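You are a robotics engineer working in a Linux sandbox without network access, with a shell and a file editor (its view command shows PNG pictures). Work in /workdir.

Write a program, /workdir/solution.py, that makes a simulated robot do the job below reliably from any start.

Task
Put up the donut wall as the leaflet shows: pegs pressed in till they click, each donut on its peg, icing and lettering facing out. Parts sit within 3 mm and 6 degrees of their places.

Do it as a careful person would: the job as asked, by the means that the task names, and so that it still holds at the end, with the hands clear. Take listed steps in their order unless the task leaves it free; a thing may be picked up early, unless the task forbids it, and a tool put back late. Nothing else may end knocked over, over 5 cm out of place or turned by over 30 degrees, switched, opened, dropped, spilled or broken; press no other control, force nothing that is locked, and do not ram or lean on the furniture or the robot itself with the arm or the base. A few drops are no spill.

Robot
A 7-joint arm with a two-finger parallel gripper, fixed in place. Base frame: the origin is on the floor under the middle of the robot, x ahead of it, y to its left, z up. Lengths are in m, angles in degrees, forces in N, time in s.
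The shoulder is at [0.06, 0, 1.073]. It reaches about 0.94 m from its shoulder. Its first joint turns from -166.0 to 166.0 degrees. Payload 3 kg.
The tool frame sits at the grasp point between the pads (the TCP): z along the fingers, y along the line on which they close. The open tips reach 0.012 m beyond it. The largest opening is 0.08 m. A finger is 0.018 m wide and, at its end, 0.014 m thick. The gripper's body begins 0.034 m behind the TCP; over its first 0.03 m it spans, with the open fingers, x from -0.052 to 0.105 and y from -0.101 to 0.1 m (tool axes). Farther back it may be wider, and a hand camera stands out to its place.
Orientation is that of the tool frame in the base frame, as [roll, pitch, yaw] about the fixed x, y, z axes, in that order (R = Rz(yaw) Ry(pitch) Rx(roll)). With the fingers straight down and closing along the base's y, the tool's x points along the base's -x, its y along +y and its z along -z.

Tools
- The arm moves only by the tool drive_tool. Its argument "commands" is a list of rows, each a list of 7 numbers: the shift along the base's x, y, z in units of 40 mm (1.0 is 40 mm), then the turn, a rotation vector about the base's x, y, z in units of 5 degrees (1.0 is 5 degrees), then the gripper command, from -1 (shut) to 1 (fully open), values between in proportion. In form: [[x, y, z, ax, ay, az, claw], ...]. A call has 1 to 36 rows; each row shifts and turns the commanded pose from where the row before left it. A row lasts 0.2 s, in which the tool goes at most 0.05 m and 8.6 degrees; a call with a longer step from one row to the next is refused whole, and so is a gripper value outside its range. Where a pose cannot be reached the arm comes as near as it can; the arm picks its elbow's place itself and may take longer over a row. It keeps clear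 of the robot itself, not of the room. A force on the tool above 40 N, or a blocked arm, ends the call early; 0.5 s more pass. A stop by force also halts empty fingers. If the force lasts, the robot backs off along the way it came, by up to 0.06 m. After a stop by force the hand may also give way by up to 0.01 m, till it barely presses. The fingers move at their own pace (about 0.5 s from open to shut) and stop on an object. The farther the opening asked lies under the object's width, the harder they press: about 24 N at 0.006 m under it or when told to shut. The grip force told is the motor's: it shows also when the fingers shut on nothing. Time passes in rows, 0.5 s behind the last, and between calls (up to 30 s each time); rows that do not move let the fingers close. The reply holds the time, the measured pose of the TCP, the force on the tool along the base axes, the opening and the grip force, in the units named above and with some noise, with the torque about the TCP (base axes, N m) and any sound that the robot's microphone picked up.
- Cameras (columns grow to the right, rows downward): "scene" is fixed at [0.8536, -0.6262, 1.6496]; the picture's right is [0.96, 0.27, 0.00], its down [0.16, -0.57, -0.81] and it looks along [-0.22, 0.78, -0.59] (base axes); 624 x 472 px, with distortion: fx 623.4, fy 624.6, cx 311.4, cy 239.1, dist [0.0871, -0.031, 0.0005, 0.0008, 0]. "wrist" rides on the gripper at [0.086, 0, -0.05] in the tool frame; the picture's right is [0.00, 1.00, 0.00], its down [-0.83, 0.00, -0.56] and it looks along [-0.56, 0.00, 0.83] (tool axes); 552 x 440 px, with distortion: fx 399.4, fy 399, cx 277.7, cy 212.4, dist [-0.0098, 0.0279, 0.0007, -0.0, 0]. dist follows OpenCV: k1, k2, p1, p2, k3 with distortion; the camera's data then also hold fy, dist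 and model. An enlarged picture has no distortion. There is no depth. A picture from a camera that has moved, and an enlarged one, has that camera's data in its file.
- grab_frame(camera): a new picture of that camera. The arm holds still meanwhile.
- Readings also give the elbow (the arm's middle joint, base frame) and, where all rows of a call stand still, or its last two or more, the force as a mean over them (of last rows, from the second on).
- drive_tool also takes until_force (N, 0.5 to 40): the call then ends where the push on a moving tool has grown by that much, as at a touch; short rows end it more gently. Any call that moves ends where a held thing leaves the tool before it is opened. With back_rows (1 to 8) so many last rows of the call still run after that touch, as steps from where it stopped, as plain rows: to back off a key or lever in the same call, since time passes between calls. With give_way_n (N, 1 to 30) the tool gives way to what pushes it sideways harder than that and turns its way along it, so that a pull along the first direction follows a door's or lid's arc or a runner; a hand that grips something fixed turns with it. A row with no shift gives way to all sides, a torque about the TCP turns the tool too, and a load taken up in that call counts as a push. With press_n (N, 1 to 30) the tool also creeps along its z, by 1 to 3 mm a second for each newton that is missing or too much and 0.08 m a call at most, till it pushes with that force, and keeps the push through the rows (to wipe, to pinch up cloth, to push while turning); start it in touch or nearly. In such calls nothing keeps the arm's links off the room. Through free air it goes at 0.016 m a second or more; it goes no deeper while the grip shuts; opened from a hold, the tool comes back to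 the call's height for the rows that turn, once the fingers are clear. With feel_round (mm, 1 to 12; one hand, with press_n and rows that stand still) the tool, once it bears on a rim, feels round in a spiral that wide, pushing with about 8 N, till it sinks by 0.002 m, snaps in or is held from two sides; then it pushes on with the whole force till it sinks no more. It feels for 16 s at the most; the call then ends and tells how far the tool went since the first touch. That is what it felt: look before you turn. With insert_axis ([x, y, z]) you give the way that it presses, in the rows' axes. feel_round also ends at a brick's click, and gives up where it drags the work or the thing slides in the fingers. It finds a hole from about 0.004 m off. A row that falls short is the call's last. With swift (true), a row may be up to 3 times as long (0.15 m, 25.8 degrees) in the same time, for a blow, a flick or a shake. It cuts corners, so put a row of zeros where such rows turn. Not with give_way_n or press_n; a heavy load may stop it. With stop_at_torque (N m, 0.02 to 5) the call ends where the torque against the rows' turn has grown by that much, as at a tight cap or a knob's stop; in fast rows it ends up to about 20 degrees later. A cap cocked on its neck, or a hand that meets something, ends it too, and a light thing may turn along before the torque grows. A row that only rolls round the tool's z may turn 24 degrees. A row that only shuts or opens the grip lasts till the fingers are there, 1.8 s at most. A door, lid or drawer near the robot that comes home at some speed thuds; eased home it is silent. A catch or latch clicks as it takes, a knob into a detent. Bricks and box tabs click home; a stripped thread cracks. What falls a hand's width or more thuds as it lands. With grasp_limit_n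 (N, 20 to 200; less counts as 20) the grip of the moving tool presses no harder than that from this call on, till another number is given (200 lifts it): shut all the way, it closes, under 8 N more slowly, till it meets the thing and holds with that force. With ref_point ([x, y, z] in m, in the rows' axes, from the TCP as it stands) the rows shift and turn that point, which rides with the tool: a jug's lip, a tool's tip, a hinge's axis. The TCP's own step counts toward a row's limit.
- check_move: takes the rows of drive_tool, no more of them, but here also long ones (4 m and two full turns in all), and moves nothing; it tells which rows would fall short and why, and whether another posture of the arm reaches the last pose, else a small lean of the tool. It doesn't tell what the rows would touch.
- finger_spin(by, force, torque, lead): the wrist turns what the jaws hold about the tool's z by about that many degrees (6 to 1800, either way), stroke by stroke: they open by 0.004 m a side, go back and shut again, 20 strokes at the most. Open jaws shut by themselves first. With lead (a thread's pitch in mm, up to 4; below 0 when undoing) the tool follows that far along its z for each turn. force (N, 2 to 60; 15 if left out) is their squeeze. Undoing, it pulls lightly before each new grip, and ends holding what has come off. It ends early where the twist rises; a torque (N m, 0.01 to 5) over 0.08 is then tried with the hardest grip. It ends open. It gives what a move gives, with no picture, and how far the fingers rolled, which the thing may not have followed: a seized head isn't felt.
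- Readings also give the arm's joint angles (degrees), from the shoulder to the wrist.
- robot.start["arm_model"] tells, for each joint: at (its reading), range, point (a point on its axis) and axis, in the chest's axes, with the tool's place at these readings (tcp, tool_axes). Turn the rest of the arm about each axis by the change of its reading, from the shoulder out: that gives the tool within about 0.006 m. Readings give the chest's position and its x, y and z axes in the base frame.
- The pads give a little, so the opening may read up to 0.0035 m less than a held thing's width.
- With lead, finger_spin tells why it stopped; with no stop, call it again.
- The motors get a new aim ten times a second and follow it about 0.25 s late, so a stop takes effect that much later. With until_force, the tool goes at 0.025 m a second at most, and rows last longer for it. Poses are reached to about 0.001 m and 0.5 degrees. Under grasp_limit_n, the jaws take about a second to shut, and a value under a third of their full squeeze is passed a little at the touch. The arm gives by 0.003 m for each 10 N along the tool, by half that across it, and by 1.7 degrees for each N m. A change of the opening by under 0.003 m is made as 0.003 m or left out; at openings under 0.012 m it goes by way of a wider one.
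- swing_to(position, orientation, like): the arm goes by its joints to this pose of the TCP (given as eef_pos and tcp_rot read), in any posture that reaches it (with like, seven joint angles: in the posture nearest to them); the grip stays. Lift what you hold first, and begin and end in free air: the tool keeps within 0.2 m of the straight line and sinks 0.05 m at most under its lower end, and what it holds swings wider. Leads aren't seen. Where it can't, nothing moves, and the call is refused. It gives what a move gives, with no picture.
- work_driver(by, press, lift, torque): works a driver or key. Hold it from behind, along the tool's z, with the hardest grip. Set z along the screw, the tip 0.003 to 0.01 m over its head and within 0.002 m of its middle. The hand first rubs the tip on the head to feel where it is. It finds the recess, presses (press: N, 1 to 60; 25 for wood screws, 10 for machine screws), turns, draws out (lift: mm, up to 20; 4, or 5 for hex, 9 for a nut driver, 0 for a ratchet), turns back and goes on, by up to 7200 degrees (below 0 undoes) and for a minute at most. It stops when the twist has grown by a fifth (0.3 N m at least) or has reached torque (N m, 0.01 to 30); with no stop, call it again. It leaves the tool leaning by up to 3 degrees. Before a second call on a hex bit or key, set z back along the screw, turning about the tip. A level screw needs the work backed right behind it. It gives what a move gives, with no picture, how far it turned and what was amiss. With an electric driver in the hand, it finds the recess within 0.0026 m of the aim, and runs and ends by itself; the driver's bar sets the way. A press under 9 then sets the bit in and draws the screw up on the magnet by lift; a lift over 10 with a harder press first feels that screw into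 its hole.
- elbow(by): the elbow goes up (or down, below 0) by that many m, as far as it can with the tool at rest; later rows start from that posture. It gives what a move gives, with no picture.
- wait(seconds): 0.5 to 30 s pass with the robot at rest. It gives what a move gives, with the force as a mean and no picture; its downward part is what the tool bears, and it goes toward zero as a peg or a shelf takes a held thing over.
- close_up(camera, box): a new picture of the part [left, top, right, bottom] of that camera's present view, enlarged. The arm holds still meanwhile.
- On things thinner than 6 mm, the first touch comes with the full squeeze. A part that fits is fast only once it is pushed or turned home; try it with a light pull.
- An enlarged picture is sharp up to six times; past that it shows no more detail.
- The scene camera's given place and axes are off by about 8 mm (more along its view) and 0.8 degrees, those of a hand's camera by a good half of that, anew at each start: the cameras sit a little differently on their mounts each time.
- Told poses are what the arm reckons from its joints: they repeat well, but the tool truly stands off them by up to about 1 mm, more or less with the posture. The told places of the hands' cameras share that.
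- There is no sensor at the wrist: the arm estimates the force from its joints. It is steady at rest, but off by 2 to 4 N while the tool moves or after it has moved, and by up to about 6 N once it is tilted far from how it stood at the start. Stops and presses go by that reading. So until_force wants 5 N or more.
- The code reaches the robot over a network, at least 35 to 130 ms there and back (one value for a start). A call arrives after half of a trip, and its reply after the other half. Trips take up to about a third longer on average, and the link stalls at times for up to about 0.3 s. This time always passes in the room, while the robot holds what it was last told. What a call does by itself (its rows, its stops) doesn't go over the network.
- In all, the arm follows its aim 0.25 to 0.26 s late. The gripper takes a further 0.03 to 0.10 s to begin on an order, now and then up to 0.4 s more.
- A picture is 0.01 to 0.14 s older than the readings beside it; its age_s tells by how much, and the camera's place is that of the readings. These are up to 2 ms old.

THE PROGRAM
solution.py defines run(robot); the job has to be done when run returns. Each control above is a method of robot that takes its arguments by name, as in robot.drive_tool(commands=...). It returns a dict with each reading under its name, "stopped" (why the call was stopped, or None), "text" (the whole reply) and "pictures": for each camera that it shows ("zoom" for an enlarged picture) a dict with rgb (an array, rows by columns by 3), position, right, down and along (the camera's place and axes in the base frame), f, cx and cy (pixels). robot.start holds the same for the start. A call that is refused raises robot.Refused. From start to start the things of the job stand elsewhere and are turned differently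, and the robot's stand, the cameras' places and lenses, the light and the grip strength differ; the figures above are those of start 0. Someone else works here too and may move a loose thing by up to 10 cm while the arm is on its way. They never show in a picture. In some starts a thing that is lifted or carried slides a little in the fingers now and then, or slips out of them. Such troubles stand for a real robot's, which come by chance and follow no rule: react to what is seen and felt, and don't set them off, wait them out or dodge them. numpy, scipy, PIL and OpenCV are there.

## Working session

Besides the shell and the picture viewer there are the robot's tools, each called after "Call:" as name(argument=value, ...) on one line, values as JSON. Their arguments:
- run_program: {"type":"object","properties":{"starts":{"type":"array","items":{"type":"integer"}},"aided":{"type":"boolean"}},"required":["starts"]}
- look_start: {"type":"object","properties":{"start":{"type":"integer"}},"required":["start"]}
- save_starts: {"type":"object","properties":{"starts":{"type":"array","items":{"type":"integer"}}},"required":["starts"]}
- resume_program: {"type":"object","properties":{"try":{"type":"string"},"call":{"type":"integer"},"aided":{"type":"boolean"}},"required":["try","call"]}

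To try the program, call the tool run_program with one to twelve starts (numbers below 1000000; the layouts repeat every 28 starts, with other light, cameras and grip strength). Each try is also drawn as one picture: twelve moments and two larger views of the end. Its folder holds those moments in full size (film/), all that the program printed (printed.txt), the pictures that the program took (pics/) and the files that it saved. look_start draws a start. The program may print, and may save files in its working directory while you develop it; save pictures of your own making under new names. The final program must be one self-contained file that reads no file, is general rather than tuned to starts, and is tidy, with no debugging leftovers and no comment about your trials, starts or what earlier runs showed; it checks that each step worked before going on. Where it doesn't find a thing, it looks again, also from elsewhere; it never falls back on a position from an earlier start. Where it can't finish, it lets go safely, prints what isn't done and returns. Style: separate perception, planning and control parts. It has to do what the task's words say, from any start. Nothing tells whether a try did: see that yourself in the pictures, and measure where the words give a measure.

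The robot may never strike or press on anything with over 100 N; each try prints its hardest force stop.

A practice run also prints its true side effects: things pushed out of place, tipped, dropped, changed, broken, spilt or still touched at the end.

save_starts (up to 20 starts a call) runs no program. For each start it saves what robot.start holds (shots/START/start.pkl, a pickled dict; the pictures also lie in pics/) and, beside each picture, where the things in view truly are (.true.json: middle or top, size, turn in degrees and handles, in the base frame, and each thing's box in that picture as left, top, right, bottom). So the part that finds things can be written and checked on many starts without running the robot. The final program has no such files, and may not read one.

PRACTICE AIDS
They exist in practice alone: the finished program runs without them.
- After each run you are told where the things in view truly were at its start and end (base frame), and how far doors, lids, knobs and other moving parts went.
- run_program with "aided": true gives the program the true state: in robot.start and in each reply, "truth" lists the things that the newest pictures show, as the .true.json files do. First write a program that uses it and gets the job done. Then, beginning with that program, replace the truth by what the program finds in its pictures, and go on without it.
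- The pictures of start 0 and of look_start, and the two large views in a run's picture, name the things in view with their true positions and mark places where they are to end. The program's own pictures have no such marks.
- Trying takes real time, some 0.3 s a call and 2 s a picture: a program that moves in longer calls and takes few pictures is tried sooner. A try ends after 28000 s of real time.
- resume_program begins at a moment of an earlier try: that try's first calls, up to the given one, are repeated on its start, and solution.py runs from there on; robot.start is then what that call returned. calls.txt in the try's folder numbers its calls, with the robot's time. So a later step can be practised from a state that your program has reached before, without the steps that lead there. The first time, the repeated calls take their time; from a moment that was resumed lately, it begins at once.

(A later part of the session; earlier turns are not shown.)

```bash
cd /workdir; cat src/b2_things.py
```

```text
# ------------------------------------------------------------------------------------------------
# Perception: the foot, and the camera's calibration on it
# ------------------------------------------------------------------------------------------------
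FLAT = np.array([0.01, 0.01, 0, 0, 0, 5.0])


def foot_outline(_eye):
    slot = polygon(rectangle(SLOT, FOOT[2], SLOT_X), LIGHT, 0.004)
    slot[:, 2] *= -1
    return np.concatenate([polygon(rectangle(FOOT, FOOT[2]), LIGHT), slot])


def find_foot(picture):
    """The foot, known by its dark slot between two bright bands, or None."""
    plan = Plan(picture, ground(picture, TABLE_Z + FOOT[2]), 0.5, 0.003)

    def score(mean):
        steps = [mean(0, (side * 0.012, side * 0.05), y) - mean(0, (-0.004, 0.004), y)
                 for side in (-1, 1) for y in ((-0.13, -0.045), (-0.045, 0.045), (0.045, 0.13))]
        for side in (-1, 1):
            end = (side * 0.133, side * 0.143)
            steps.append(mean(0, (-0.004, 0.004), end) - mean(0, (-0.004, 0.004), (side * 0.112, side * 0.128)))
            steps.append(mean(0, (-0.05, 0.05), end) - mean(0, (-0.05, 0.05), (side * 0.148, side * 0.163)) + 0.15)
        return (mean(-1, (-0.05, 0.05), (-0.163, 0.163)) > 0.995) * np.min(steps, 0)

    strength, frame = plan.search([np.log(plan.light + 3)], score, 2.0)
    if strength < 0.25:
        return None
    if frame[:2, 0] @ place(frame)[:2] < 0:
        frame = frame @ turn(Z, 180)
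    frame, support, _ = fit([picture], foot_outline, frame @ shift(-SLOT_X, 0, -FOOT[2]), FLAT + [0, 0, 0.004, 0, 0, 0])
    return standing(*place(frame)[:2], heading(frame[:, 0])) if support > 0.7 else None


def shows_foot(picture, foot):
    """Whether the picture agrees with this pose of the foot."""
    if picture.shows(carry(foot, foot_outline(picture.eye)[:, 0]), rim=10).sum() < 20:
        return True
    return fit([picture], foot_outline, foot, [0.003, 0.003, 0.001, 0, 0, 0.3], 0.005)[1] > 0.35


def white_balance(pictures, foot):
    """The gains that make the marble a neutral light grey."""
    spots = carry(foot, grid(np.r_[-0.06:-0.015:0.004, 0.012:0.06:0.004], np.r_[-0.13:0.13:0.004], [FOOT[2]]))
    colours = np.concatenate([p.sample(p.project(spots), p.raw)[p.shows(spots)] for p in pictures])
    colours = colours[colours.max(1) <= max(250, np.percentile(colours.max(1), 20))]
    return 180 / np.median(colours[colours.sum(1) >= np.median(colours.sum(1))], 0)


def calibrate(pictures, foot):
    """The foot's pose and the camera's true mount, from pictures of the foot from several sides.

    The foot is first fitted in each picture alone; the mount is what makes these fits agree.
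    """
    mount_slack, corners = np.array([0.005, 0.005, 0.008, 0.6, 0.6, 0.6]), rectangle(FOOT, FOOT[2])
    seen = []
    for picture in pictures:
        fits = []
        for offset in sorted(grid(either_way(0.015, 0.03), either_way(0.025), [0]), key=np.linalg.norm):
            fits.append(fit([picture], foot_outline, foot @ shift(offset), [0.02, 0.02, 0.02, 1, 1, 3], 0.025))
            if fits[-1][1] > 0.9:
                break
        alone, support, _ = max(fits, key=lambda result: result[1])
        seen.append((picture.project(carry(alone, corners)), support ** 4))

    def residuals(step):
        return np.concatenate([weight * (picture.project(carry(foot @ nudge(step[:6]), corners), nudge(step[6:])) - pixels).ravel()
                               for picture, (pixels, weight) in zip(pictures, seen)])

    step = settle(residuals, np.zeros(12), np.r_[0.015, 0.015, 0, 0, 0, 2, mount_slack], 1.0, 2.0, rounds=10)
    foot, remount = foot @ nudge(step[:6]), nudge(step[6:])
    for reach in (0.005, 0.002):
        for picture in pictures:
            picture.mount = picture.mount @ remount
        foot, support, remount = fit(pictures, foot_outline, foot, [0.01, 0.01, 0.002, 0, 0, 2], reach, 1.0, mount_slack)
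    return foot, pictures[0].mount @ remount, support


# ------------------------------------------------------------------------------------------------
# Perception: the board and the sign
# ------------------------------------------------------------------------------------------------
GREEN = unit(GOLD - 1.5 * WARM)
CREAM = unit(GOLD - WARM)


def is_green(warm, gold):
    return (gold > 22) & (warm < 6)


def board_outline(_eye):
    """The rim of the green face, as far as it stands out of a slot."""
    x, y, top = -BOARD[0] / 2, BOARD[1] / 2, BOARD[2]
    return np.concatenate([edge((x, -y, top), (x, y, top), -Z, unit(0.15 * GREEN - LIGHT), 0.004)]
                          + [edge((x, side * y, 0.03), (x, side * y, top), -side * Y, unit(0.4 * GREEN - LIGHT), 0.004)
                             for side in (-1, 1)])


def fit_board(picture, guess):
    """The board that stands in the slot near the guess, however deep and askew, or None."""
    board, support, _ = fit([picture], board_outline, guess, [0.0004, 0.012, 0.012, 4, 1.5, 0.2], 0.025)
    return board if support > 0.6 else None


def find_board(picture):
    """The board that stands upright with its green face toward the camera, or None."""
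    centre = ground(picture, TABLE_Z + 0.11)
    plans = [Plan(picture, shift(0, 0, rise) @ centre, 0.45, 0.003) for rise in (-0.045, 0.05)]
    strip = np.all([is_green(plan.warm, plan.gold) & plan.shown for plan in plans], 0)
    labels, count = ndimage.label(ndimage.binary_closing(strip, iterations=2))
    if not count:
        return None
    points = plans[0].points[labels == 1 + np.argmax(np.bincount(labels.ravel())[1:])]
    if len(points) < 100:
        return None
    across, along = np.linalg.eigh(np.cov(points[:, :2].T))[1].T
    across = across * np.sign(across @ (points.mean(0) - picture.eye)[:2])
    spread = np.percentile((points - points.mean(0))[:, :2] @ along, [1, 99])
    fits = [fit([picture], board_outline, standing(*(points.mean(0)[:2] + along * middle), heading(across), TABLE_Z + 0.008),
                [0.02, 0.02, 0, 0, 0, 8], 0.025)[:2] for middle in spread + [BOARD[1] / 2, -BOARD[1] / 2]]
    frame, support = max(fits, key=lambda result: result[1])
    return frame if support > 0.6 else None


def sign_outline(eye):
    return box_outline(SIGN, eye, CREAM)


def fit_sign(picture, guess, slack=FLAT, reach=0.012):
    sign, support, _ = fit([picture], sign_outline, guess, slack, reach)
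    return sign if support > 0.55 else None


def find_sign(picture):
    """The sign that stands on the table, whichever way it faces, or None."""
    centre = ground(picture, TABLE_Z)
    cell = 0.002 if picture.scale(place(centre)) > 1200 else 0.003
    plans = [Plan(picture, shift(0, 0, z) @ centre, 150 * cell, cell) for z in (0.036, 0.018)]
    cream = np.all([ndimage.binary_fill_holes((p.gold > 3) & (p.gold < 20) & (p.warm < 11) & (p.light > 14) | p.glare) & p.shown
                    for p in plans], 0)

    def score(mean):
        inside = np.min([mean(0, (-0.008, 0.008), (y, y + 0.04)) for y in (-0.06, -0.02, 0.02)], 0)
        flanks = [mean(0, (side * 0.024, side * 0.036), (-0.06, 0.06)) for side in (-1, 1)]
        flanks += [mean(0, (-0.01, 0.01), (side * 0.07, side * 0.09)) for side in (-1, 1)]
        return inside - np.max(flanks, 0) + 0.2 * mean(0, (-0.014, 0.014), (-0.07, 0.07))

    strength, frame = plans[0].search([cream], score, 4.0)
    return fit_sign(picture, standing(*place(frame)[:2], heading(frame[:, 0]))) if strength > 0.4 else None


def lettering(picture, sign):
    """The sign's pose with its lettering toward -x, or None if the picture does not tell."""
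    if carry(inverse(sign), picture.eye)[0] > 0:
        sign = sign @ turn(Z, 180)
    face = carry(sign, grid([-SIGN[0] / 2], np.linspace(-0.045, 0.045, 60), np.linspace(0.011, 0.031, 12)))
    _, warm, _ = picture.tones_at(face)
    if len(warm) < 0.6 * len(face) or unit(face.mean(0) - picture.eye) @ sign[:3, 0] < 0.25:
        return None
    return sign if np.mean(warm > 28) > 0.08 else sign @ turn(Z, 180)
```

```bash
cd /workdir; cat src/b3_small.py src/b4_wall.py
```

```text
# ------------------------------------------------------------------------------------------------
# Perception: the pegs
# ------------------------------------------------------------------------------------------------
PEG_SEATS = grid([-PEG_PITCH / 2, PEG_PITCH / 2], [-PEG_PITCH, 0, PEG_PITCH], [PEG_HOLDER[2]])
BRASS = unit(GOLD + 0.5 * WARM)


def is_brass(warm, gold):
    return (gold > 42) & (warm > 14)


def peg_outline(eye):
    """The silhouette of a peg's body."""
    angles = np.arctan2(eye[1], eye[0]) + np.linspace(0, 2 * np.pi, 24, endpoint=False)
    out = np.c_[np.cos(angles), np.sin(angles), 0 * angles]
    inner = (out @ eye > PEG_RADIUS) == (eye[2] > PEG_BODY / 2)
    rim = np.where(inner[:, None], PEG_RADIUS * out, 0.0053 * out + (PEG_BODY - 0.0015) * Z)
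    parts = [curve(rim, np.cross(Z, out), -out + np.outer(2 * inner - 1, Z), BRASS)]
    graze = np.arccos(min(1, PEG_RADIUS / np.linalg.norm(eye[:2])))
    if graze > 1:
        for side in (bearing(np.degrees(angles[0] + graze)), bearing(np.degrees(angles[0] - graze))):
            parts.append(edge(PEG_RADIUS * side + (PEG_BODY - 0.003) * Z, PEG_RADIUS * side, -side, BRASS, 0.003))
    return np.concatenate(parts)


def shows_peg(picture, peg):
    """Whether there is brass along the peg's axis; None if that is hidden."""
    _, warm, gold = picture.tones_at(carry(peg, grid([-0.002, 0.002], [-0.002, 0.002], np.linspace(0.012, 0.038, 9))))
    return bool(np.mean(is_brass(warm, gold)) > 0.5) if len(warm) > 12 else None


def find_peg_holder(picture):
    """The block of pale wood in which pegs stand, or None."""
    centre = ground(picture, TABLE_Z + PEG_HOLDER[2])
    cell = 0.002 if picture.scale(place(centre)) > 1200 else 0.003
    plan = Plan(picture, centre, 150 * cell, cell)
    wood = (plan.gold > 5) & (plan.warm > 7) & (plan.light > 12) | plan.glare

    def score(mean):
        inside = np.min([mean(0, (0, i * 0.038), (0, j * 0.064)) for i in (-1, 1) for j in (-1, 1)], 0)
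        flanks = [mean(0, (side * 0.046, side * 0.06), (-0.06, 0.06)) for side in (-1, 1)]
        flanks += [mean(0, (-0.036, 0.036), (side * 0.072, side * 0.086)) for side in (-1, 1)]
        return inside - np.mean(flanks, 0) + 4 * np.minimum(mean(1, (-0.045, 0.045), (-0.07, 0.07)), 0.05)

    strength, frame = plan.search([wood, is_brass(plan.warm, plan.gold)], score, 4.0)
    if strength < 0.55:
        return None
    frame, support, _ = fit([picture], lambda eye: box_outline(PEG_HOLDER, eye, GOLD),
                            standing(*place(frame)[:2], heading(frame[:, 0])), FLAT)
    return frame if support > 0.5 else None


def fit_peg(picture, guess, offset, tilt):
    """The peg that is at most about so far off and so tilted from the guess, or None."""
    peg, support, _ = fit([picture], peg_outline, guess, [offset, offset, 0, tilt, tilt, 0], 0.006, swell=1.0)
    return peg if support > 0.55 and shows_peg(picture, peg) else None


# ------------------------------------------------------------------------------------------------
# Perception: the donuts
# ------------------------------------------------------------------------------------------------
RIM_TINTS = {"pink": unit(WARM - 0.4 * GOLD + 0.4 * LIGHT), "brown": unit(WARM - 0.5 * GOLD),
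             "white": unit(LIGHT + 0.3 * GOLD), "dough": unit(0.5 * WARM + 0.6 * GOLD + LIGHT)}


def donut_outline(eye, colour):
    """The outer silhouette of a donut, and that of its hole."""
    angles = np.linspace(0, 2 * np.pi, 48, endpoint=False)
    out = np.c_[np.cos(angles), np.sin(angles), 0 * angles]
    ring, tube = (DONUT_RADIUS + DONUT_HOLE) / 2, np.array([1, 1, 0]) * (DONUT_RADIUS - DONUT_HOLE) / 2 + Z * DONUT_HEIGHT / 2
    sight = unit(eye - ring * out)
    normal = unit(out * np.abs(sight[:, 2:]) - Z * np.sign(sight[:, 2:]) * (sight * out).sum(1, keepdims=True))
    parts = []
    for side in (1, -1):
        points = ring * out + side * tube * unit(tube * normal)
        tangents = np.roll(points, -1, 0) - np.roll(points, 1, 0)
        tint = np.where(points[:, 2:] < -0.002, RIM_TINTS["dough"], RIM_TINTS[colour])
        samples = curve(points, tangents, -side * normal, tint)
        if side > 0:
            parts.append(samples)
        elif abs(unit(eye)[2]) > 0.68:
            parts.append(samples[(np.abs(out @ unit(eye)) > 0.85 * (1 - unit(eye)[2] ** 2))][::2])
    return np.concatenate(parts)


def face_of(picture, donut):
    """The colour of the donut's face that is turned to the camera, or None if it is no donut's."""
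    side = np.sign(carry(inverse(donut), picture.eye)[2])
    spots = [radius * bearing(angle) + side * 0.008 * Z for radius in (0.014, 0.018, 0.022) for angle in range(0, 360, 6)]
    samples = picture.tones_at(carry(donut, spots))
    if len(samples[0]) < 40:
        return None
    light, warm, gold = np.median(samples, 1)
    if warm < 12:
        return "white" if abs(gold) < 12 and light > 28 else None
    if gold > 14:
        return "dough"
    if gold < -30 or gold < -20 and light > 60:
        return "pink"
    return "brown" if gold < -8 else None


def fit_donut(pictures, guess, colour, reach=0.004):
    """The donut's pose near the guess, and the share of its outline that was found."""
    return fit(pictures, lambda eye: donut_outline(eye, colour), guess, [0.006, 0.006, 0.003, 8, 8, 0], reach)[:2]


def best_donut(pictures, guess, colour):
    """As fit_donut; if that fits badly, other tilts and distances are tried."""
    best, away = fit_donut(pictures, guess, colour, 0.006), bearing(heading(place(guess) - pictures[0].eye))
    for tilt, further in itertools.product(either_way(18), either_way(0.011)):
        if best[1] < 0.75 and (tilt or further):
            start = along_axis(turn(np.cross(Z, away), tilt)[:3, 2], place(guess) + further * away)
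            best = max(best, fit_donut(pictures, start, colour, 0.006), key=lambda found: found[1])
    return best


def rings_in(picture, height):
    """The places where rings of a donut's size seem to lie on a surface at this height."""
    cell = 0.002
    plan = Plan(picture, ground(picture, height + 0.018), 0.45, cell)

    def ring(image, radius):
        steps = [np.round(radius * bearing(angle)[:2] / cell).astype(int) for angle in range(0, 360, 30)]
        return np.array([np.roll(image, -step, (0, 1)) for step in steps])

    def roundness(layer):
        layer = cv2.GaussianBlur(layer, (0, 0), 1.6)
        body = ring(layer, 0.019)
        return np.sort(np.minimum(body, np.median(body, 0)) - ring(layer, 0.035), 0)[1:7].mean(0)

    light = 30 * np.log(plan.light + 6)
    hollow = np.median(ring(light, 0.018), 0) - cv2.GaussianBlur(light, (0, 0), 1.5)
    pale = np.maximum(roundness(light), roundness(0.5 * light - plan.warm))
    score = np.maximum(roundness((np.abs(plan.gold + 2) + np.maximum(plan.warm - 18, 0)).clip(6, 36)), np.minimum(pale, 2 * hollow))
    score *= ring(plan.shown, 0.022).all(0) * picture.looks_down_on(plan.points)
    peaks = np.argwhere((score > 4) & (score == ndimage.maximum_filter(score, 21)))
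    return [shift(picture.at_height(picture.project(plan.points[row, column]), height + 0.0145))
            for row, column in sorted(peaks.tolist(), key=lambda peak: -score[tuple(peak)])[:12]]


def find_donuts(picture, guesses=()):
    """The donuts that lie flat or nearly so, each as the colour of its upper face and its pose."""
    fits, found = [], []
    for guess in [guess for guess in guesses if picture.looks_down_on(place(guess))] + rings_in(picture, TABLE_Z):
        face = face_of(picture, guess)
        if face:
            fits.append((face, *best_donut([picture], guess, face)))
    for face, donut, support in sorted(fits, key=lambda item: -item[2]):
        if (support > (0.62 if face == "white" else 0.45) and face_of(picture, donut) == face
                and all(apart(donut, other)[0] > 0.03 for _, other in found)):
            found.append((face, donut))
    return found


def clearance_in(picture):
    """A function that tells how far points lie from anything in the picture but the table's bare wood."""
    plan = Plan(picture, ground(picture, TABLE_Z), 0.5, 0.004)
    clutter = ndimage.binary_opening((np.abs(plan.warm - 17) > 9) | (np.abs(plan.gold + 2) > 9), np.ones((2, 2))) | ~plan.shown
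    distance = plan.cell * ndimage.distance_transform_edt(~clutter)

    def clearance(points):
        cells = np.round(carry(inverse(plan.frame), points)[..., :2] / plan.cell).astype(int) + plan.middle
        return distance[tuple(cells.clip(0, 2 * plan.middle).T)]

    return clearance


def slate_share(picture, points):
    """The share of these points under which the picture shows the slate."""
    _, warm, _ = picture.tones_at(points * (1, 1, 0) + (TABLE_Z + 0.007) * Z)
    return np.sum(warm < 8) / max(len(warm), 1)


# ------------------------------------------------------------------------------------------------
# Perception: the wall as it goes up
# ------------------------------------------------------------------------------------------------
def wall_outline(eye, empty_holes, bare_pegs):
    """The edges of the board in its slot, of its empty holes, and of its pegs near their shoulders."""
    x, y = -BOARD[0] / 2, BOARD[1] / 2
    parts = [board_outline(eye), edge((x - 0.0004, -y, SLOT[2]), (x - 0.0004, y, SLOT[2]), Z, unit(0.15 * GREEN - LIGHT), 0.004)]
    out = np.array([(0, *bearing(angle)[:2]) for angle in np.arange(0, 360, 22.5)])
    parts += [curve((x, *HOLES[index]) + HOLE_RADIUS * out, np.cross(X, out), -out, WARM) for index in empty_holes]
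    for index in bare_pegs:
        samples = part_outline(peg_outline, on_wall(np.eye(4), index), eye)
        parts.append(samples[samples[:, 0, 0] > x - 0.012])
    return np.concatenate(parts)


def fit_wall(picture, guess, empty_holes, bare_pegs, enough=0.5):
    """The seated board's pose as this picture has it, or None."""
    board, support, _ = fit([picture], lambda eye: wall_outline(eye, empty_holes, bare_pegs), guess,
                            [0.0015, 0.0015, 0.0015, 0.25, 1.5, 0.3], 0.007)
    return board if support > enough else None


def aligned(picture, seen, board):
    """The picture with its camera moved so that the board, seen at one pose, is at the other."""
    other = copy.copy(picture)
    other.told = board @ inverse(seen) @ picture.told
    return other


def fit_hung_sign(pictures, home):
    """The sign on its tab with the lettering out, or None."""
    sign, support, _ = fit(pictures, sign_outline, home, [0.001, 0.004, 0.008, 4, 1, 1], 0.012, swell=1.0)
    facings = [lettering(picture, sign) for picture in pictures]
    return sign if support > 0.5 and any(facing is not None and facing[:, 0] @ sign[:, 0] > 0 for facing in facings) else None


def fit_hung_donut(pictures, board, index):
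    """The donut on this peg, or None."""
    others = [box for other in range(len(HOLES)) if other != index
              for box in donut_boxes(donut_place(board, other))]
    tip = Box.between(on_wall(board, index), (-PEG_RADIUS, -PEG_RADIUS, 0.024), (PEG_RADIUS, PEG_RADIUS, PEG_BODY))
    donut, support, _ = fit([picture.behind(others + [tip], 0.001) for picture in pictures],
                            lambda eye: donut_outline(eye, ICINGS[index]), donut_place(board, index),
                            [0.001, 0.001, 0.006, 6, 3, 0], 0.009, swell=1.0)
    return donut if support > 0.45 else None


def fit_hung_peg(pictures, board, index):
    """The peg that sticks out of its donut, or None."""
    def tip_outline(eye):
        samples = peg_outline(eye)
        return samples[samples[:, 0, 2] > 0.026]

    peg, support, _ = fit(pictures, tip_outline, on_wall(board, index), [0, 0, 0.002, 3, 3, 0], 0.005, swell=1.0)
    return peg if support > 0.4 else None


# ------------------------------------------------------------------------------------------------
# Perception: the donut in the hand
# ------------------------------------------------------------------------------------------------
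def sprinkles(picture):
    hues = np.dstack(tones(cv2.GaussianBlur(picture.rgb, (0, 0), 1.5))[1:])
    return hues - cv2.GaussianBlur(hues, (0, 0), 7)


def slid(first, second, hold):
    """How the donut has moved in the fingers between two pictures, in its own frame; None if it is gone.

    Its sprinkles are matched; it can shift between the pads, and turn about the line that joins them.
    """
    out = np.tile([bearing(angle) for angle in range(0, 360, 3)], (4, 1))
    radius, height = np.repeat([[0.024, 0.0235, 0.018, 0.013], [0, 0.005, 0.0095, 0.007]], 120, 1)[:, :, None]
    spots, normals = radius * out + height * Z, unit((radius - 0.018) * out + height * Z)

    def in_room(picture, step):
        squashed = spots * (1, picture.opening / (2 * DONUT_RADIUS), 1)
        return carry(picture.tool @ inverse(hold) @ nudge([step[0], 0, step[1], 0, step[2], 0]), squashed)

    facing = (normals * unit(carry(hold, place(CAMERA)) - spots)).sum(1) > 0.35
    spots = spots[facing & first.shows(in_room(first, np.zeros(3)), rim=8)]
    wanted, pattern = unit(first.sample(first.project(in_room(first, np.zeros(3))), sprinkles(first)).ravel()), sprinkles(second)

    def likeness(step):
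        found = second.sample(second.project(in_room(second, step)), pattern).ravel()
        return unit(found) @ wanted - 0.001 * np.sum((step / (0.002, 0.002, 4)) ** 2)

    best = np.zeros(3)
    for size, count in ((1, 6), (0.4, 2), (0.15, 2)):
        best = max(best + size * grid(*[np.arange(-count, count + 1)] * 3) * (0.0012, 0.0012, 4), key=likeness)
    print("slid", (best * (1000, 1000, 1)).round(1), round(likeness(best), 2))  # DEV
    return nudge([best[0], 0, best[1], 0, best[2], 0]) if likeness(best) > 0.45 else None
```

```bash
cd /workdir; cat src/c1_kin.py src/c2_grasps.py
```

```text
# ------------------------------------------------------------------------------------------------
# Planning: kinematics, clearance and routes
# ------------------------------------------------------------------------------------------------
SHOULDER = np.array([0.06, 0, 1.073])
UPPER_ARM, FOREARM, HAND = np.array([[0.0825, 0, 0.316], [-0.0825, 0, 0.384], [-0.088, 0, 0.207]])
LIMITS = np.radians([[-164, 164], [-99, 99], [-164, 164], [6, 174], [-164, 164], [-33, 179], [-209, 119]])
JOINT_COST = np.array([1.0, 1.0, 0.8, 0.8, 0.6, 0.6, 0.4])
# Link (0 upper arm, 1 forearm, 2 its turning part, 3 wrist), place in the link, radius.
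ARM_BALLS = [(0, (0, 0, 0.12), 0.07), (0, (0, 0, 0.22), 0.07), (0, (0.0825, 0.045, 0.316), 0.065),
             (0, (0.0825, -0.045, 0.316), 0.065), (1, (-0.0825, 0, 0.09), 0.065), (1, (-0.0825, 0, 0.16), 0.062),
             (2, (0, 0.06, -0.16), 0.045), (2, (0, 0.08, -0.11), 0.04), (2, (0, 0.08, -0.06), 0.042),
             (2, (0, 0.07, 0), 0.055), (3, (0, 0, 0), 0.052), (3, (-0.045, 0, 0), 0.05), (3, (-0.088, 0, -0.015), 0.05),
             (3, (-0.088, 0, 0.025), 0.048), (3, (-0.088, 0, 0.065), 0.046)]
HAND_BOXES = [Box.between(np.eye(4), low, high) for low, high in (
    ((-0.022, -0.102, -0.065), (0.022, 0.102, -0.034)), ((-0.031, -0.102, -0.105), (0.031, 0.102, -0.065)),
    ((-0.052, -0.017, -0.085), (-0.025, 0.017, -0.044)), ((0.025, -0.015, -0.112), (0.095, 0.015, -0.075)),
    ((0.071, -0.02, -0.082), (0.107, 0.02, -0.046)), ((-0.042, -0.042, -0.16), (0.042, 0.042, -0.105)))]


def spin(angle, i, j):
    """Rotation matrices that turn axis i toward axis j."""
    result = np.zeros(np.shape(angle) + (3, 3))
    result[..., 3 - i - j, 3 - i - j] = 1
    result[..., i, i] = result[..., j, j] = np.cos(angle)
    result[..., j, i], result[..., i, j] = np.sin(angle), -np.sin(angle)
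    return result


def about_z(angle):
    return spin(angle, 0, 1)


def about_y(angle):
    return spin(angle, 2, 0)


def forward(joints):
    """The tool's poses, and the rotation and origin of each link."""
    q = np.moveaxis(np.asarray(joints), -1, 0)
    upper = about_z(q[0]) @ about_y(q[1]) @ about_z(q[2])
    fore, elbow = upper @ about_y(q[3]), SHOULDER + upper @ UPPER_ARM
    roll, wrist = fore @ about_z(q[4]), elbow + fore @ FOREARM
    hand = roll @ about_y(q[5])
    tool = np.zeros(hand.shape[:-2] + (4, 4))
    tool[..., :3, :3], tool[..., :3, 3], tool[..., 3, 3] = hand @ about_z(q[6]), wrist + hand @ HAND, 1
    return tool, [(upper, SHOULDER), (fore, elbow), (roll, wrist), (hand, wrist)]


def leeway(joints):
    """How far the joints are from their limits, and the elbow from being straight."""
    return np.minimum(np.minimum(joints - LIMITS[:, 0], LIMITS[:, 1] - joints).min(-1), joints[..., 3] - 0.58)


def within_reach(tools):
    """Whether the arm is long enough for these poses of the tool."""
    flange = tools[:, :3, 3] - HAND[2] * tools[:, :3, 2] - SHOULDER
    along, across = (flange * tools[:, :3, 2]).sum(1), np.linalg.norm(np.cross(flange, tools[:, :3, 2]), axis=1)
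    return np.hypot(along, across + HAND[0]) < np.linalg.norm(UPPER_ARM) + np.linalg.norm(FOREARM) - 0.002


def postures(tool):
    """All postures that reach this pose of the tool, sampled along the last joint."""
    q7 = np.arange(*LIMITS[6], np.radians(2))
    hand = tool[:3, :3] @ about_z(-q7)
    reach = place(tool) - hand @ HAND - SHOULDER
    upper, fore = np.linalg.norm(UPPER_ARM), np.linalg.norm(FOREARM)
    bend = ((reach * reach).sum(1) - upper ** 2 - fore ** 2) / (2 * upper * fore)
    q4 = np.arccos(np.clip(bend, -1, 1)) + np.arctan2(*UPPER_ARM[::2]) - np.arctan2(*FOREARM[::2])
    in_fore, in_hand = about_y(-q4) @ UPPER_ARM + FOREARM, np.einsum("nji,nj->ni", hand, reach)
    sine = -in_hand[:, 1] / in_fore[:, 0]
    usable = (np.abs(bend) < 1) & (np.abs(sine) <= 1)
    q7, hand, q4, in_fore, in_hand, sine = (item[usable] for item in (q7, hand, q4, in_fore, in_hand, sine))
    found = []
    for q5 in (np.arcsin(sine), np.copysign(np.pi, sine) - np.arcsin(sine)):
        q6 = np.arctan2(in_fore[:, 0] * np.cos(q5), in_fore[:, 2]) - np.arctan2(in_hand[:, 0], in_hand[:, 2])
        q6 = (q6 + np.pi) % (2 * np.pi) - np.pi
        arm = hand @ about_y(-q6) @ about_z(-q5) @ about_y(-q4)
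        for s in (1, -1):
            found.append(np.c_[np.arctan2(s * arm[:, 1, 2], s * arm[:, 0, 2]), s * np.arccos(arm[:, 2, 2].clip(-1, 1)),
                               np.arctan2(s * arm[:, 2, 1], -s * arm[:, 2, 0]), q4, q5, q6, q7])
    found = np.vstack(found)
    return found[leeway(found) > 0.02]


def joint_distance(first, second):
    return np.linalg.norm((first - second) * JOINT_COST, axis=-1)


def stacked(boxes):
    return np.array([box.frame for box in boxes]), np.array([box.half for box in boxes])


def point_gaps(points, frames, half):
    """The distance of each point from each of the stacked boxes."""
    local = np.einsum("bji,...bj->...bi", frames[:, :3, :3], points[..., None, :] - frames[:, :3, 3])
    return np.linalg.norm(np.maximum(np.abs(local) - half, 0), axis=-1)


def box_gaps(tools, carried, obstacles):
    """For each tool pose, a lower bound of the gap between the boxes that it carries and the obstacles."""
    (frames, own), (others, other) = stacked(carried), stacked(obstacles)
    frames = tools[:, None] @ frames
    gaps = point_gaps(frames[..., :3, 3], others, other) - np.linalg.norm(own, axis=1)[:, None]
    near = np.nonzero(gaps < 0.05)
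    frames, own, others, other = frames[near[:2]], own[near[1]], others[near[2]], other[near[2]]
    axes = frames[:, :3, :3].swapaxes(1, 2) @ others[:, :3, :3]
    offset, size = np.einsum("nji,nj->ni", frames[:, :3, :3], others[:, :3, 3] - frames[:, :3, 3]), np.abs(axes)
    gap = np.maximum((np.abs(offset) - own - np.einsum("nij,nj->ni", size, other)).max(1),
                     (np.abs(np.einsum("nij,ni->nj", axes, offset)) - other - np.einsum("nij,ni->nj", size, own)).max(1))
    for i, j in itertools.product(range(3), repeat=2):
        a, b, c, d = (i + 1) % 3, (i + 2) % 3, (j + 1) % 3, (j + 2) % 3
        across = (np.abs(offset[:, b] * axes[:, a, j] - offset[:, a] * axes[:, b, j])
                  - own[:, a] * size[:, b, j] - own[:, b] * size[:, a, j]
                  - other[:, c] * size[:, i, d] - other[:, d] * size[:, i, c])
        length = np.sqrt(np.maximum(1 - axes[:, i, j] ** 2, 0))
        gap = np.where(length > 0.05, np.maximum(gap, across / np.maximum(length, 0.05)), gap)
    gaps[near] = np.maximum(gaps[near], gap)
    return gaps.min((1, 2))


def arm_gaps(joints, obstacles):
    """For each posture, the gap between the arm's links and the obstacles or the arm's own column."""
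    links = forward(joints)[1]
    balls = np.stack([links[link][1] + links[link][0] @ np.array(at) for link, at, _ in ARM_BALLS], 1)
    radii = np.array([radius for _, _, radius in ARM_BALLS])
    room = point_gaps(balls, *stacked(obstacles)).min(-1) - radii
    above = np.maximum(balls[:, 6:, 2] - SHOULDER[2], 0)
    column = np.hypot(np.linalg.norm(balls[:, 6:, :2] - SHOULDER[:2], axis=-1), above) - radii[6:] - 0.1
    return np.minimum(room.min(1), column.min(1))


# A way to do something: the tool's poses in turn, how it holds a thing, and the posture to begin in.
Option = collections.namedtuple("Option", "cost tools hold joints", defaults=(None, None))


class Room:
    """What the arm has to keep clear of: named lists of boxes."""

    def __init__(self):
        self.things = {"table": [Box.between(np.eye(4), (-2, -2, 0), (2, 2, TABLE_Z))],
                       "mast": [Box.between(np.eye(4), (-0.21, 0.11, 0), (-0.09, 0.23, 2))]}
        self.middle = np.eye(4)
        self.expect_unseen(0.23)

    def expect_unseen(self, height):
        """Things that have not been found yet may be this tall."""
        self.things["unseen"] = [Box.between(np.eye(4), (-2, -2, 0), (2, 2, TABLE_Z + height))]

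    def furnish(self, foot):
        """Enters what stands round the foot: the wall, the leaflet and the light-up letters."""
        self.middle, leaflet = foot, foot @ shift(0.085, 0, 0) @ turn(Y, 35)
        self.things.update(wall=[Box.between(foot, (0.32, -2, 0), (1, 2, 2))],
                           leaflet=[Box.between(leaflet, (0, -0.50, 0), (0.2, -0.02, 0.34))],
                           letters=[Box.between(foot, (-0.03, 0.55, 0), (0.1, 2, 0.045)),
                                    Box.between(foot, (0.0, 0.57, 0), (0.09, 2, 0.22))])

    def supposing(self, **changes):
        """The room as it would be after these changes."""
        room = Room()
        room.things = {**self.things, **changes}
        return room

    def boxes(self, but=()):
        return [box for name, boxes in self.things.items() if name not in but for box in boxes]

    def hand_gap(self, tools, opening, load=(), but=()):
        return box_gaps(np.reshape(tools, (-1, 4, 4)), HAND_BOXES + finger_boxes(opening) + list(load), self.boxes(but))

    def inside(self, points):
        """How far points lie within the table's edges."""
        x, y, _ = np.moveaxis(carry(inverse(self.middle), points), -1, 0)
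        return np.min([x + 0.295, 0.3 - x, y + 0.455, 0.7 - y], 0)

    def exposure(self, joints):
        """How high a carried thing is over the table; near and beyond its edges that counts for more."""
        points = forward(joints)[0][:, :3, 3]
        return points[:, 2] - TABLE_Z + 2 * np.maximum(0.07 - self.inside(points), 0)

    def gap(self, joints, opening, load, up=None):
        """The clearance of each posture; none where the tool's direction `up` leans too far."""
        tools = forward(joints)[0]
        own = Box.between(shift(SHOULDER), (-0.1, -0.1, -0.4), (0.1, 0.1, 0.1))
        carried = HAND_BOXES + finger_boxes(opening) + list(load)
        gap = np.minimum(box_gaps(tools, carried, self.boxes() + [own]), arm_gaps(joints, self.boxes()))
        return gap if up is None else np.where(tools[:, 2, :3] @ up > 0.85, gap, -1)

    def follow(self, tools, near=None):
        """The best posture from which the arm can run through these poses in turn, and its cost."""
        joints = cost = None
        for tool in reversed(tools):
            here = postures(tool)
            if not len(here):
                return None, np.inf
            gap = arm_gaps(here, self.boxes())
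            own = (8 * np.maximum(0.25 - leeway(here), 0) + 40 * np.maximum(0.04 - gap, 0)
                   + 4 * np.maximum(SHOULDER[2] + 0.05 - forward(here)[1][1][1][:, 2], 0))
            own[gap < 0.008] = np.inf
            if joints is not None:
                way = joint_distance(here[:, None], joints)
                own = np.maximum(own, (cost + np.where(way < 1.0, 0.3 * way, np.inf)).min(1))
            joints, cost = here, own
        if near is not None:
            cost = cost + 0.3 * joint_distance(joints, near)
        return (joints[np.argmin(cost)], cost.min()) if np.isfinite(cost.min()) else (None, np.inf)

    def choose(self, options, near, sequel=lambda option: option):
        """The best option, with the posture to begin it in, or None. `sequel` tells how it would go on, if it can."""
        best, lowest = None, np.inf
        for option in sorted(options, key=lambda option: option.cost):
            if option.cost >= lowest:
                break
            joints, effort = self.follow(option.tools, near)
            option = option._replace(joints=joints)
            then = option.cost + effort < lowest and sequel(option)
            total = option.cost + effort + 0.3 * joint_distance(joints, then.joints) if then else np.inf
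            if total < lowest:
                best, lowest = option, total
        return best

    def route(self, start, goal, held, margin, detour, random):
        """Postures by which the arm gets to the goal with this margin, or None. `held` is as for `gap`.

        The exposure stays within `detour` of that at the ends. A tree grows from either end till the two meet.
        """
        ends = np.array([start, goal])
        end_gaps, ceiling = self.gap(ends, *held), self.exposure(ends).max() + detour

        def advance(first, second):
            """How far the arm gets from one posture toward another, and whether that is all the way."""
            way = np.linspace(first, second, 2 + int(joint_distance(first, second) / 0.04))
            need = np.minimum(margin, (end_gaps - 0.004 + 2 * margin * joint_distance(way[:, None], ends)).min(1))
            for k in range(0, len(way), 16):
                stretch = way[k:k + 16]
                blocked = np.flatnonzero((self.gap(stretch, *held) < need[k:k + 16]) | (self.exposure(stretch) > ceiling))
                if len(blocked):
                    return way[max(k + blocked[0] - 3, 0)], False
            return second, True

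        def grow(tree, target):
            path = min(tree, key=lambda path: joint_distance(path[-1], target))
            reached, arrived = advance(path[-1], target)
            if joint_distance(reached, path[-1]) > 0.05 or arrived:
                path = path + [reached]
                tree.append(path)
            return path, arrived

        def straighten(path):
            path = [stop for a, b in zip(path, path[1:]) for stop in np.linspace(a, b, 4)[:-1]] + path[-1:]
            kept = [0]
            while kept[-1] < len(path) - 1:
                kept.append(next((k for k in range(len(path) - 1, kept[-1] + 1, -1) if advance(path[kept[-1]], path[k])[1]),
                                 kept[-1] + 1))
            return [path[k] for k in kept]

        if advance(start, goal)[1]:
            return [goal]
        trees, upward = ([[start]], [[goal]]), []
        for (rise, draw), end in itertools.product(((0.05, 0), (0.15, 0), (0.15, 0.2), (0.28, 0), (0.28, 0.2)), ends):
            tool = forward(end)[0]
            higher = postures(shift(rise * Z + draw * (SHOULDER - place(tool))) @ tool)
            upward.append(higher[np.argmin(joint_distance(higher, end))] if len(higher) else end)
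        for count in range(600):
            side = count % 2
            around = trees[side][random.integers(len(trees[side]))][-1]
            target = around + 0.4 * random.random() * (ends[1 - side] - around) + 0.6 * random.random() * random.standard_normal(7)
            target = upward[count] if count < len(upward) else np.clip(target, LIMITS[:, 0] + 0.1, LIMITS[:, 1] - 0.1)
            path, _ = grow(trees[side], np.maximum(target, [-9, -9, -9, 0.6, -9, -9, -9]))
            other, met = grow(trees[1 - side], path[-1])
            if met:
                path = path + other[-2::-1]
                return straighten(straighten(path if side else path[::-1])[::-1])[1:]
        return None


# ------------------------------------------------------------------------------------------------
# Planning: views, grasps and ways into place
# ------------------------------------------------------------------------------------------------
# How far the board can rock in its slot.
ROCK = 2.0
# Azimuths from straight ahead, elevations, distance and roll.
CALIBRATION_VIEWS = [((0, 25, -25), (74, 66), 0.5, 0), ((0,), (60, 52), 0.32, 0), ((-90, -65), (62, 70, 80), 0.28, 0),
                     ((0,), (70, 62, 54), 0.30, 180), ((90, 65), (62, 70, 80), 0.28, 0)]


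def viewpoint(target, azimuth, elevation, distance, roll=0.0):
    """The tool pose from which the camera looks at the target, along this azimuth and so steeply down.

    With no roll the hand rides under the camera's far side; with a roll of 180, under its near side.
    """
    along = bearing(azimuth) * np.cos(np.radians(elevation)) - Z * np.sin(np.radians(elevation))
    right = bearing(azimuth + 90)
    camera = pose(np.c_[right, np.cross(along, right), along], target - distance * along)
    return camera @ turn(Z, roll) @ inverse(CAMERA)


def downward(position, azimuth):
    """The tool pose with the fingers straight down and the camera toward this azimuth."""
    return pose(np.c_[bearing(azimuth), bearing(azimuth - 90), -Z], position)


def views(room, target, azimuths, elevations, distance):
    """Unblocked views of the target. Azimuths and elevations come in the order of preference."""
    options = [Option(0.12 * (i + j), [viewpoint(target, azimuth, elevation, distance, roll)])
               for i, azimuth in enumerate(azimuths) for j, elevation in enumerate(elevations) for roll in (0, 180)]
    gaps = room.hand_gap([option.tools[0] for option in options], 0.08)
    tall = [box for name in ("board", "leaflet") for box in room.things.get(name, []) if not box.holds(target, 0.02)]
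    return [option for option, gap in zip(options, gaps)
            if gap > 0.02 and not any(box.hides(place(option.tools[0] @ CAMERA), target) for box in tall)]


def grasps(room, thing, holds, opening, back, lift):
    """The ways to take a thing: from `back` behind the hold, then up by `lift`.

    `holds` are pairs of a cost and the tool's pose in the thing's frame. Tight ones cost more.
    """
    tools = np.array([thing @ hold for _, hold in holds])
    holds, tools = list(itertools.compress(holds, within_reach(tools))), tools[within_reach(tools)]
    if not holds:
        return []
    paths = [tools @ shift(0, 0, -back * share) for share in (1, 0.5, 0.2, 0)]
    gaps = np.min([room.hand_gap(path, opening, but=("unseen", "table")) for path in paths], 0)
    above = box_gaps(tools, HAND_BOXES + finger_boxes(opening), room.things["table"])
    return [Option(cost + 60 * max(0.012 - gap, 0), [start, tool, shift(0, 0, lift) @ tool], hold)
            for (cost, hold), start, tool, gap, height in zip(holds, paths[0], tools, gaps, above)
            if gap > 0.002 and height > 0.0008]


def edge_holds(heights, offsets, tilts, skews=(0,), rolls=(0,)):
    """Holds from above on a thing that is thin along its x: off its middle, tilted in its plane, askew to it."""
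    return [(12 * abs(offset) + 0.03 * abs(tilt) + 0.02 * abs(skew) + 0.04 * abs(roll) + 60 * (height - heights[0]),
             downward((0, offset, height), side + skew) @ turn(Y, tilt) @ turn(X, roll))
            for height, offset, side, tilt, skew, roll in itertools.product(heights, offsets, (90, -90), tilts, skews, rolls)]


def pinched(thing, tool):
    """The pose that a light thing, thin along its x, takes when the fingers shut on it."""
    axis = np.cross(thing[:3, 0] * np.sign(thing[:3, 0] @ tool[:3, 1]), tool[:3, 1])
    return shift(place(tool)) @ turn(unit(axis), np.degrees(np.arcsin(np.linalg.norm(axis)))) @ shift(-place(tool)) @ thing


def round_holds(height, tilts=(0,)):
    """Holds from above on a round thing, from every side; tilted ones are shallower."""
    return [(0.06 * abs(tilt), downward((0, 0, 0), azimuth) @ turn(Y, tilt) @ shift(0, 0, -height - 0.00012 * abs(tilt)))
            for azimuth in range(0, 360, 15) for tilt in tilts]


BOARD_HOLDS = [(cost + 100 * abs(hold[1, 3]), hold)
               for cost, hold in edge_holds((0.190, 0.194, 0.198), either_way(0.02), either_way(8, 16, 24, 32, 40))]
SIGN_HOLDS = edge_holds((0.033, 0.037), either_way(0.02), either_way(10, 20, 30))
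SIGN_FETCHES = edge_holds((0.030, 0.037), either_way(0.017, 0.034, 0.048), (-20, 0, 20, 28, 35, 42), either_way(20, 32),
                          either_way(12, 21, 28))
PEG_HOLDS = round_holds(PEG_BODY - 0.008)
DONUT_HOLDS = round_holds(0.004, (*either_way(12, 24, 36), 48))


def upright_hold(hold):
    """The same hold on a round thing, with the thing's frame turned so that the camera is toward its x."""
    return turn(Z, -heading(hold[:, 0])) @ hold


def laying(hold):
    """The best pose over a spot in which to let go of a donut so held, so that it ends icing up; and its cost.

    The hand may keep it from lying level or from touching the table; then it topples or sinks the rest of the way.
    """
    hand, ways = np.concatenate([box.filled(1) for box in HAND_BOXES + finger_boxes(0.072)]), []
    for tilt in either_way(15, 30, 45, 55, 62, 68):
        resting = DONUT_HEIGHT / 2 + 0.018 * abs(np.sin(np.radians(tilt))) + 0.002
        height = max(resting, 0.006 - carry(turn(Y, tilt) @ hold, hand)[:, 2].min())
        ways.append((0.03 * abs(tilt) + 150 * (height - resting), shift(0, 0, height) @ turn(Y, tilt)))
    return min(ways, key=lambda way: way[0])


def corner_first(side):
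    """The board's poses, from its seat, that bring one corner into the slot and then the whole edge.

    The corner is drawn across the slot till it drops in, and along it to its end.
    """
    corner, rim = side * BOARD[1] / 2 * Y, SLOT[2]
    stages = [(-4, -14, 14, 5, 3), (-4, -14, -3, 5, 3), (5, -14, -3.5, 5, 3), (0, -14, -5, 5, 0), (0, -14, -10, 5, 0),
              (0, 4, -10, 5, 0), (0, 4, -11, 0, 0), (0, 1, -17, 0, 0)]
    return [shift(corner + np.array([x, side * y, z]) / 1000 + rim * Z) @ turn(Y, -lean) @ turn(X, -side * tilt) @ shift(-corner)
            for x, y, z, tilt, lean in stages]
```

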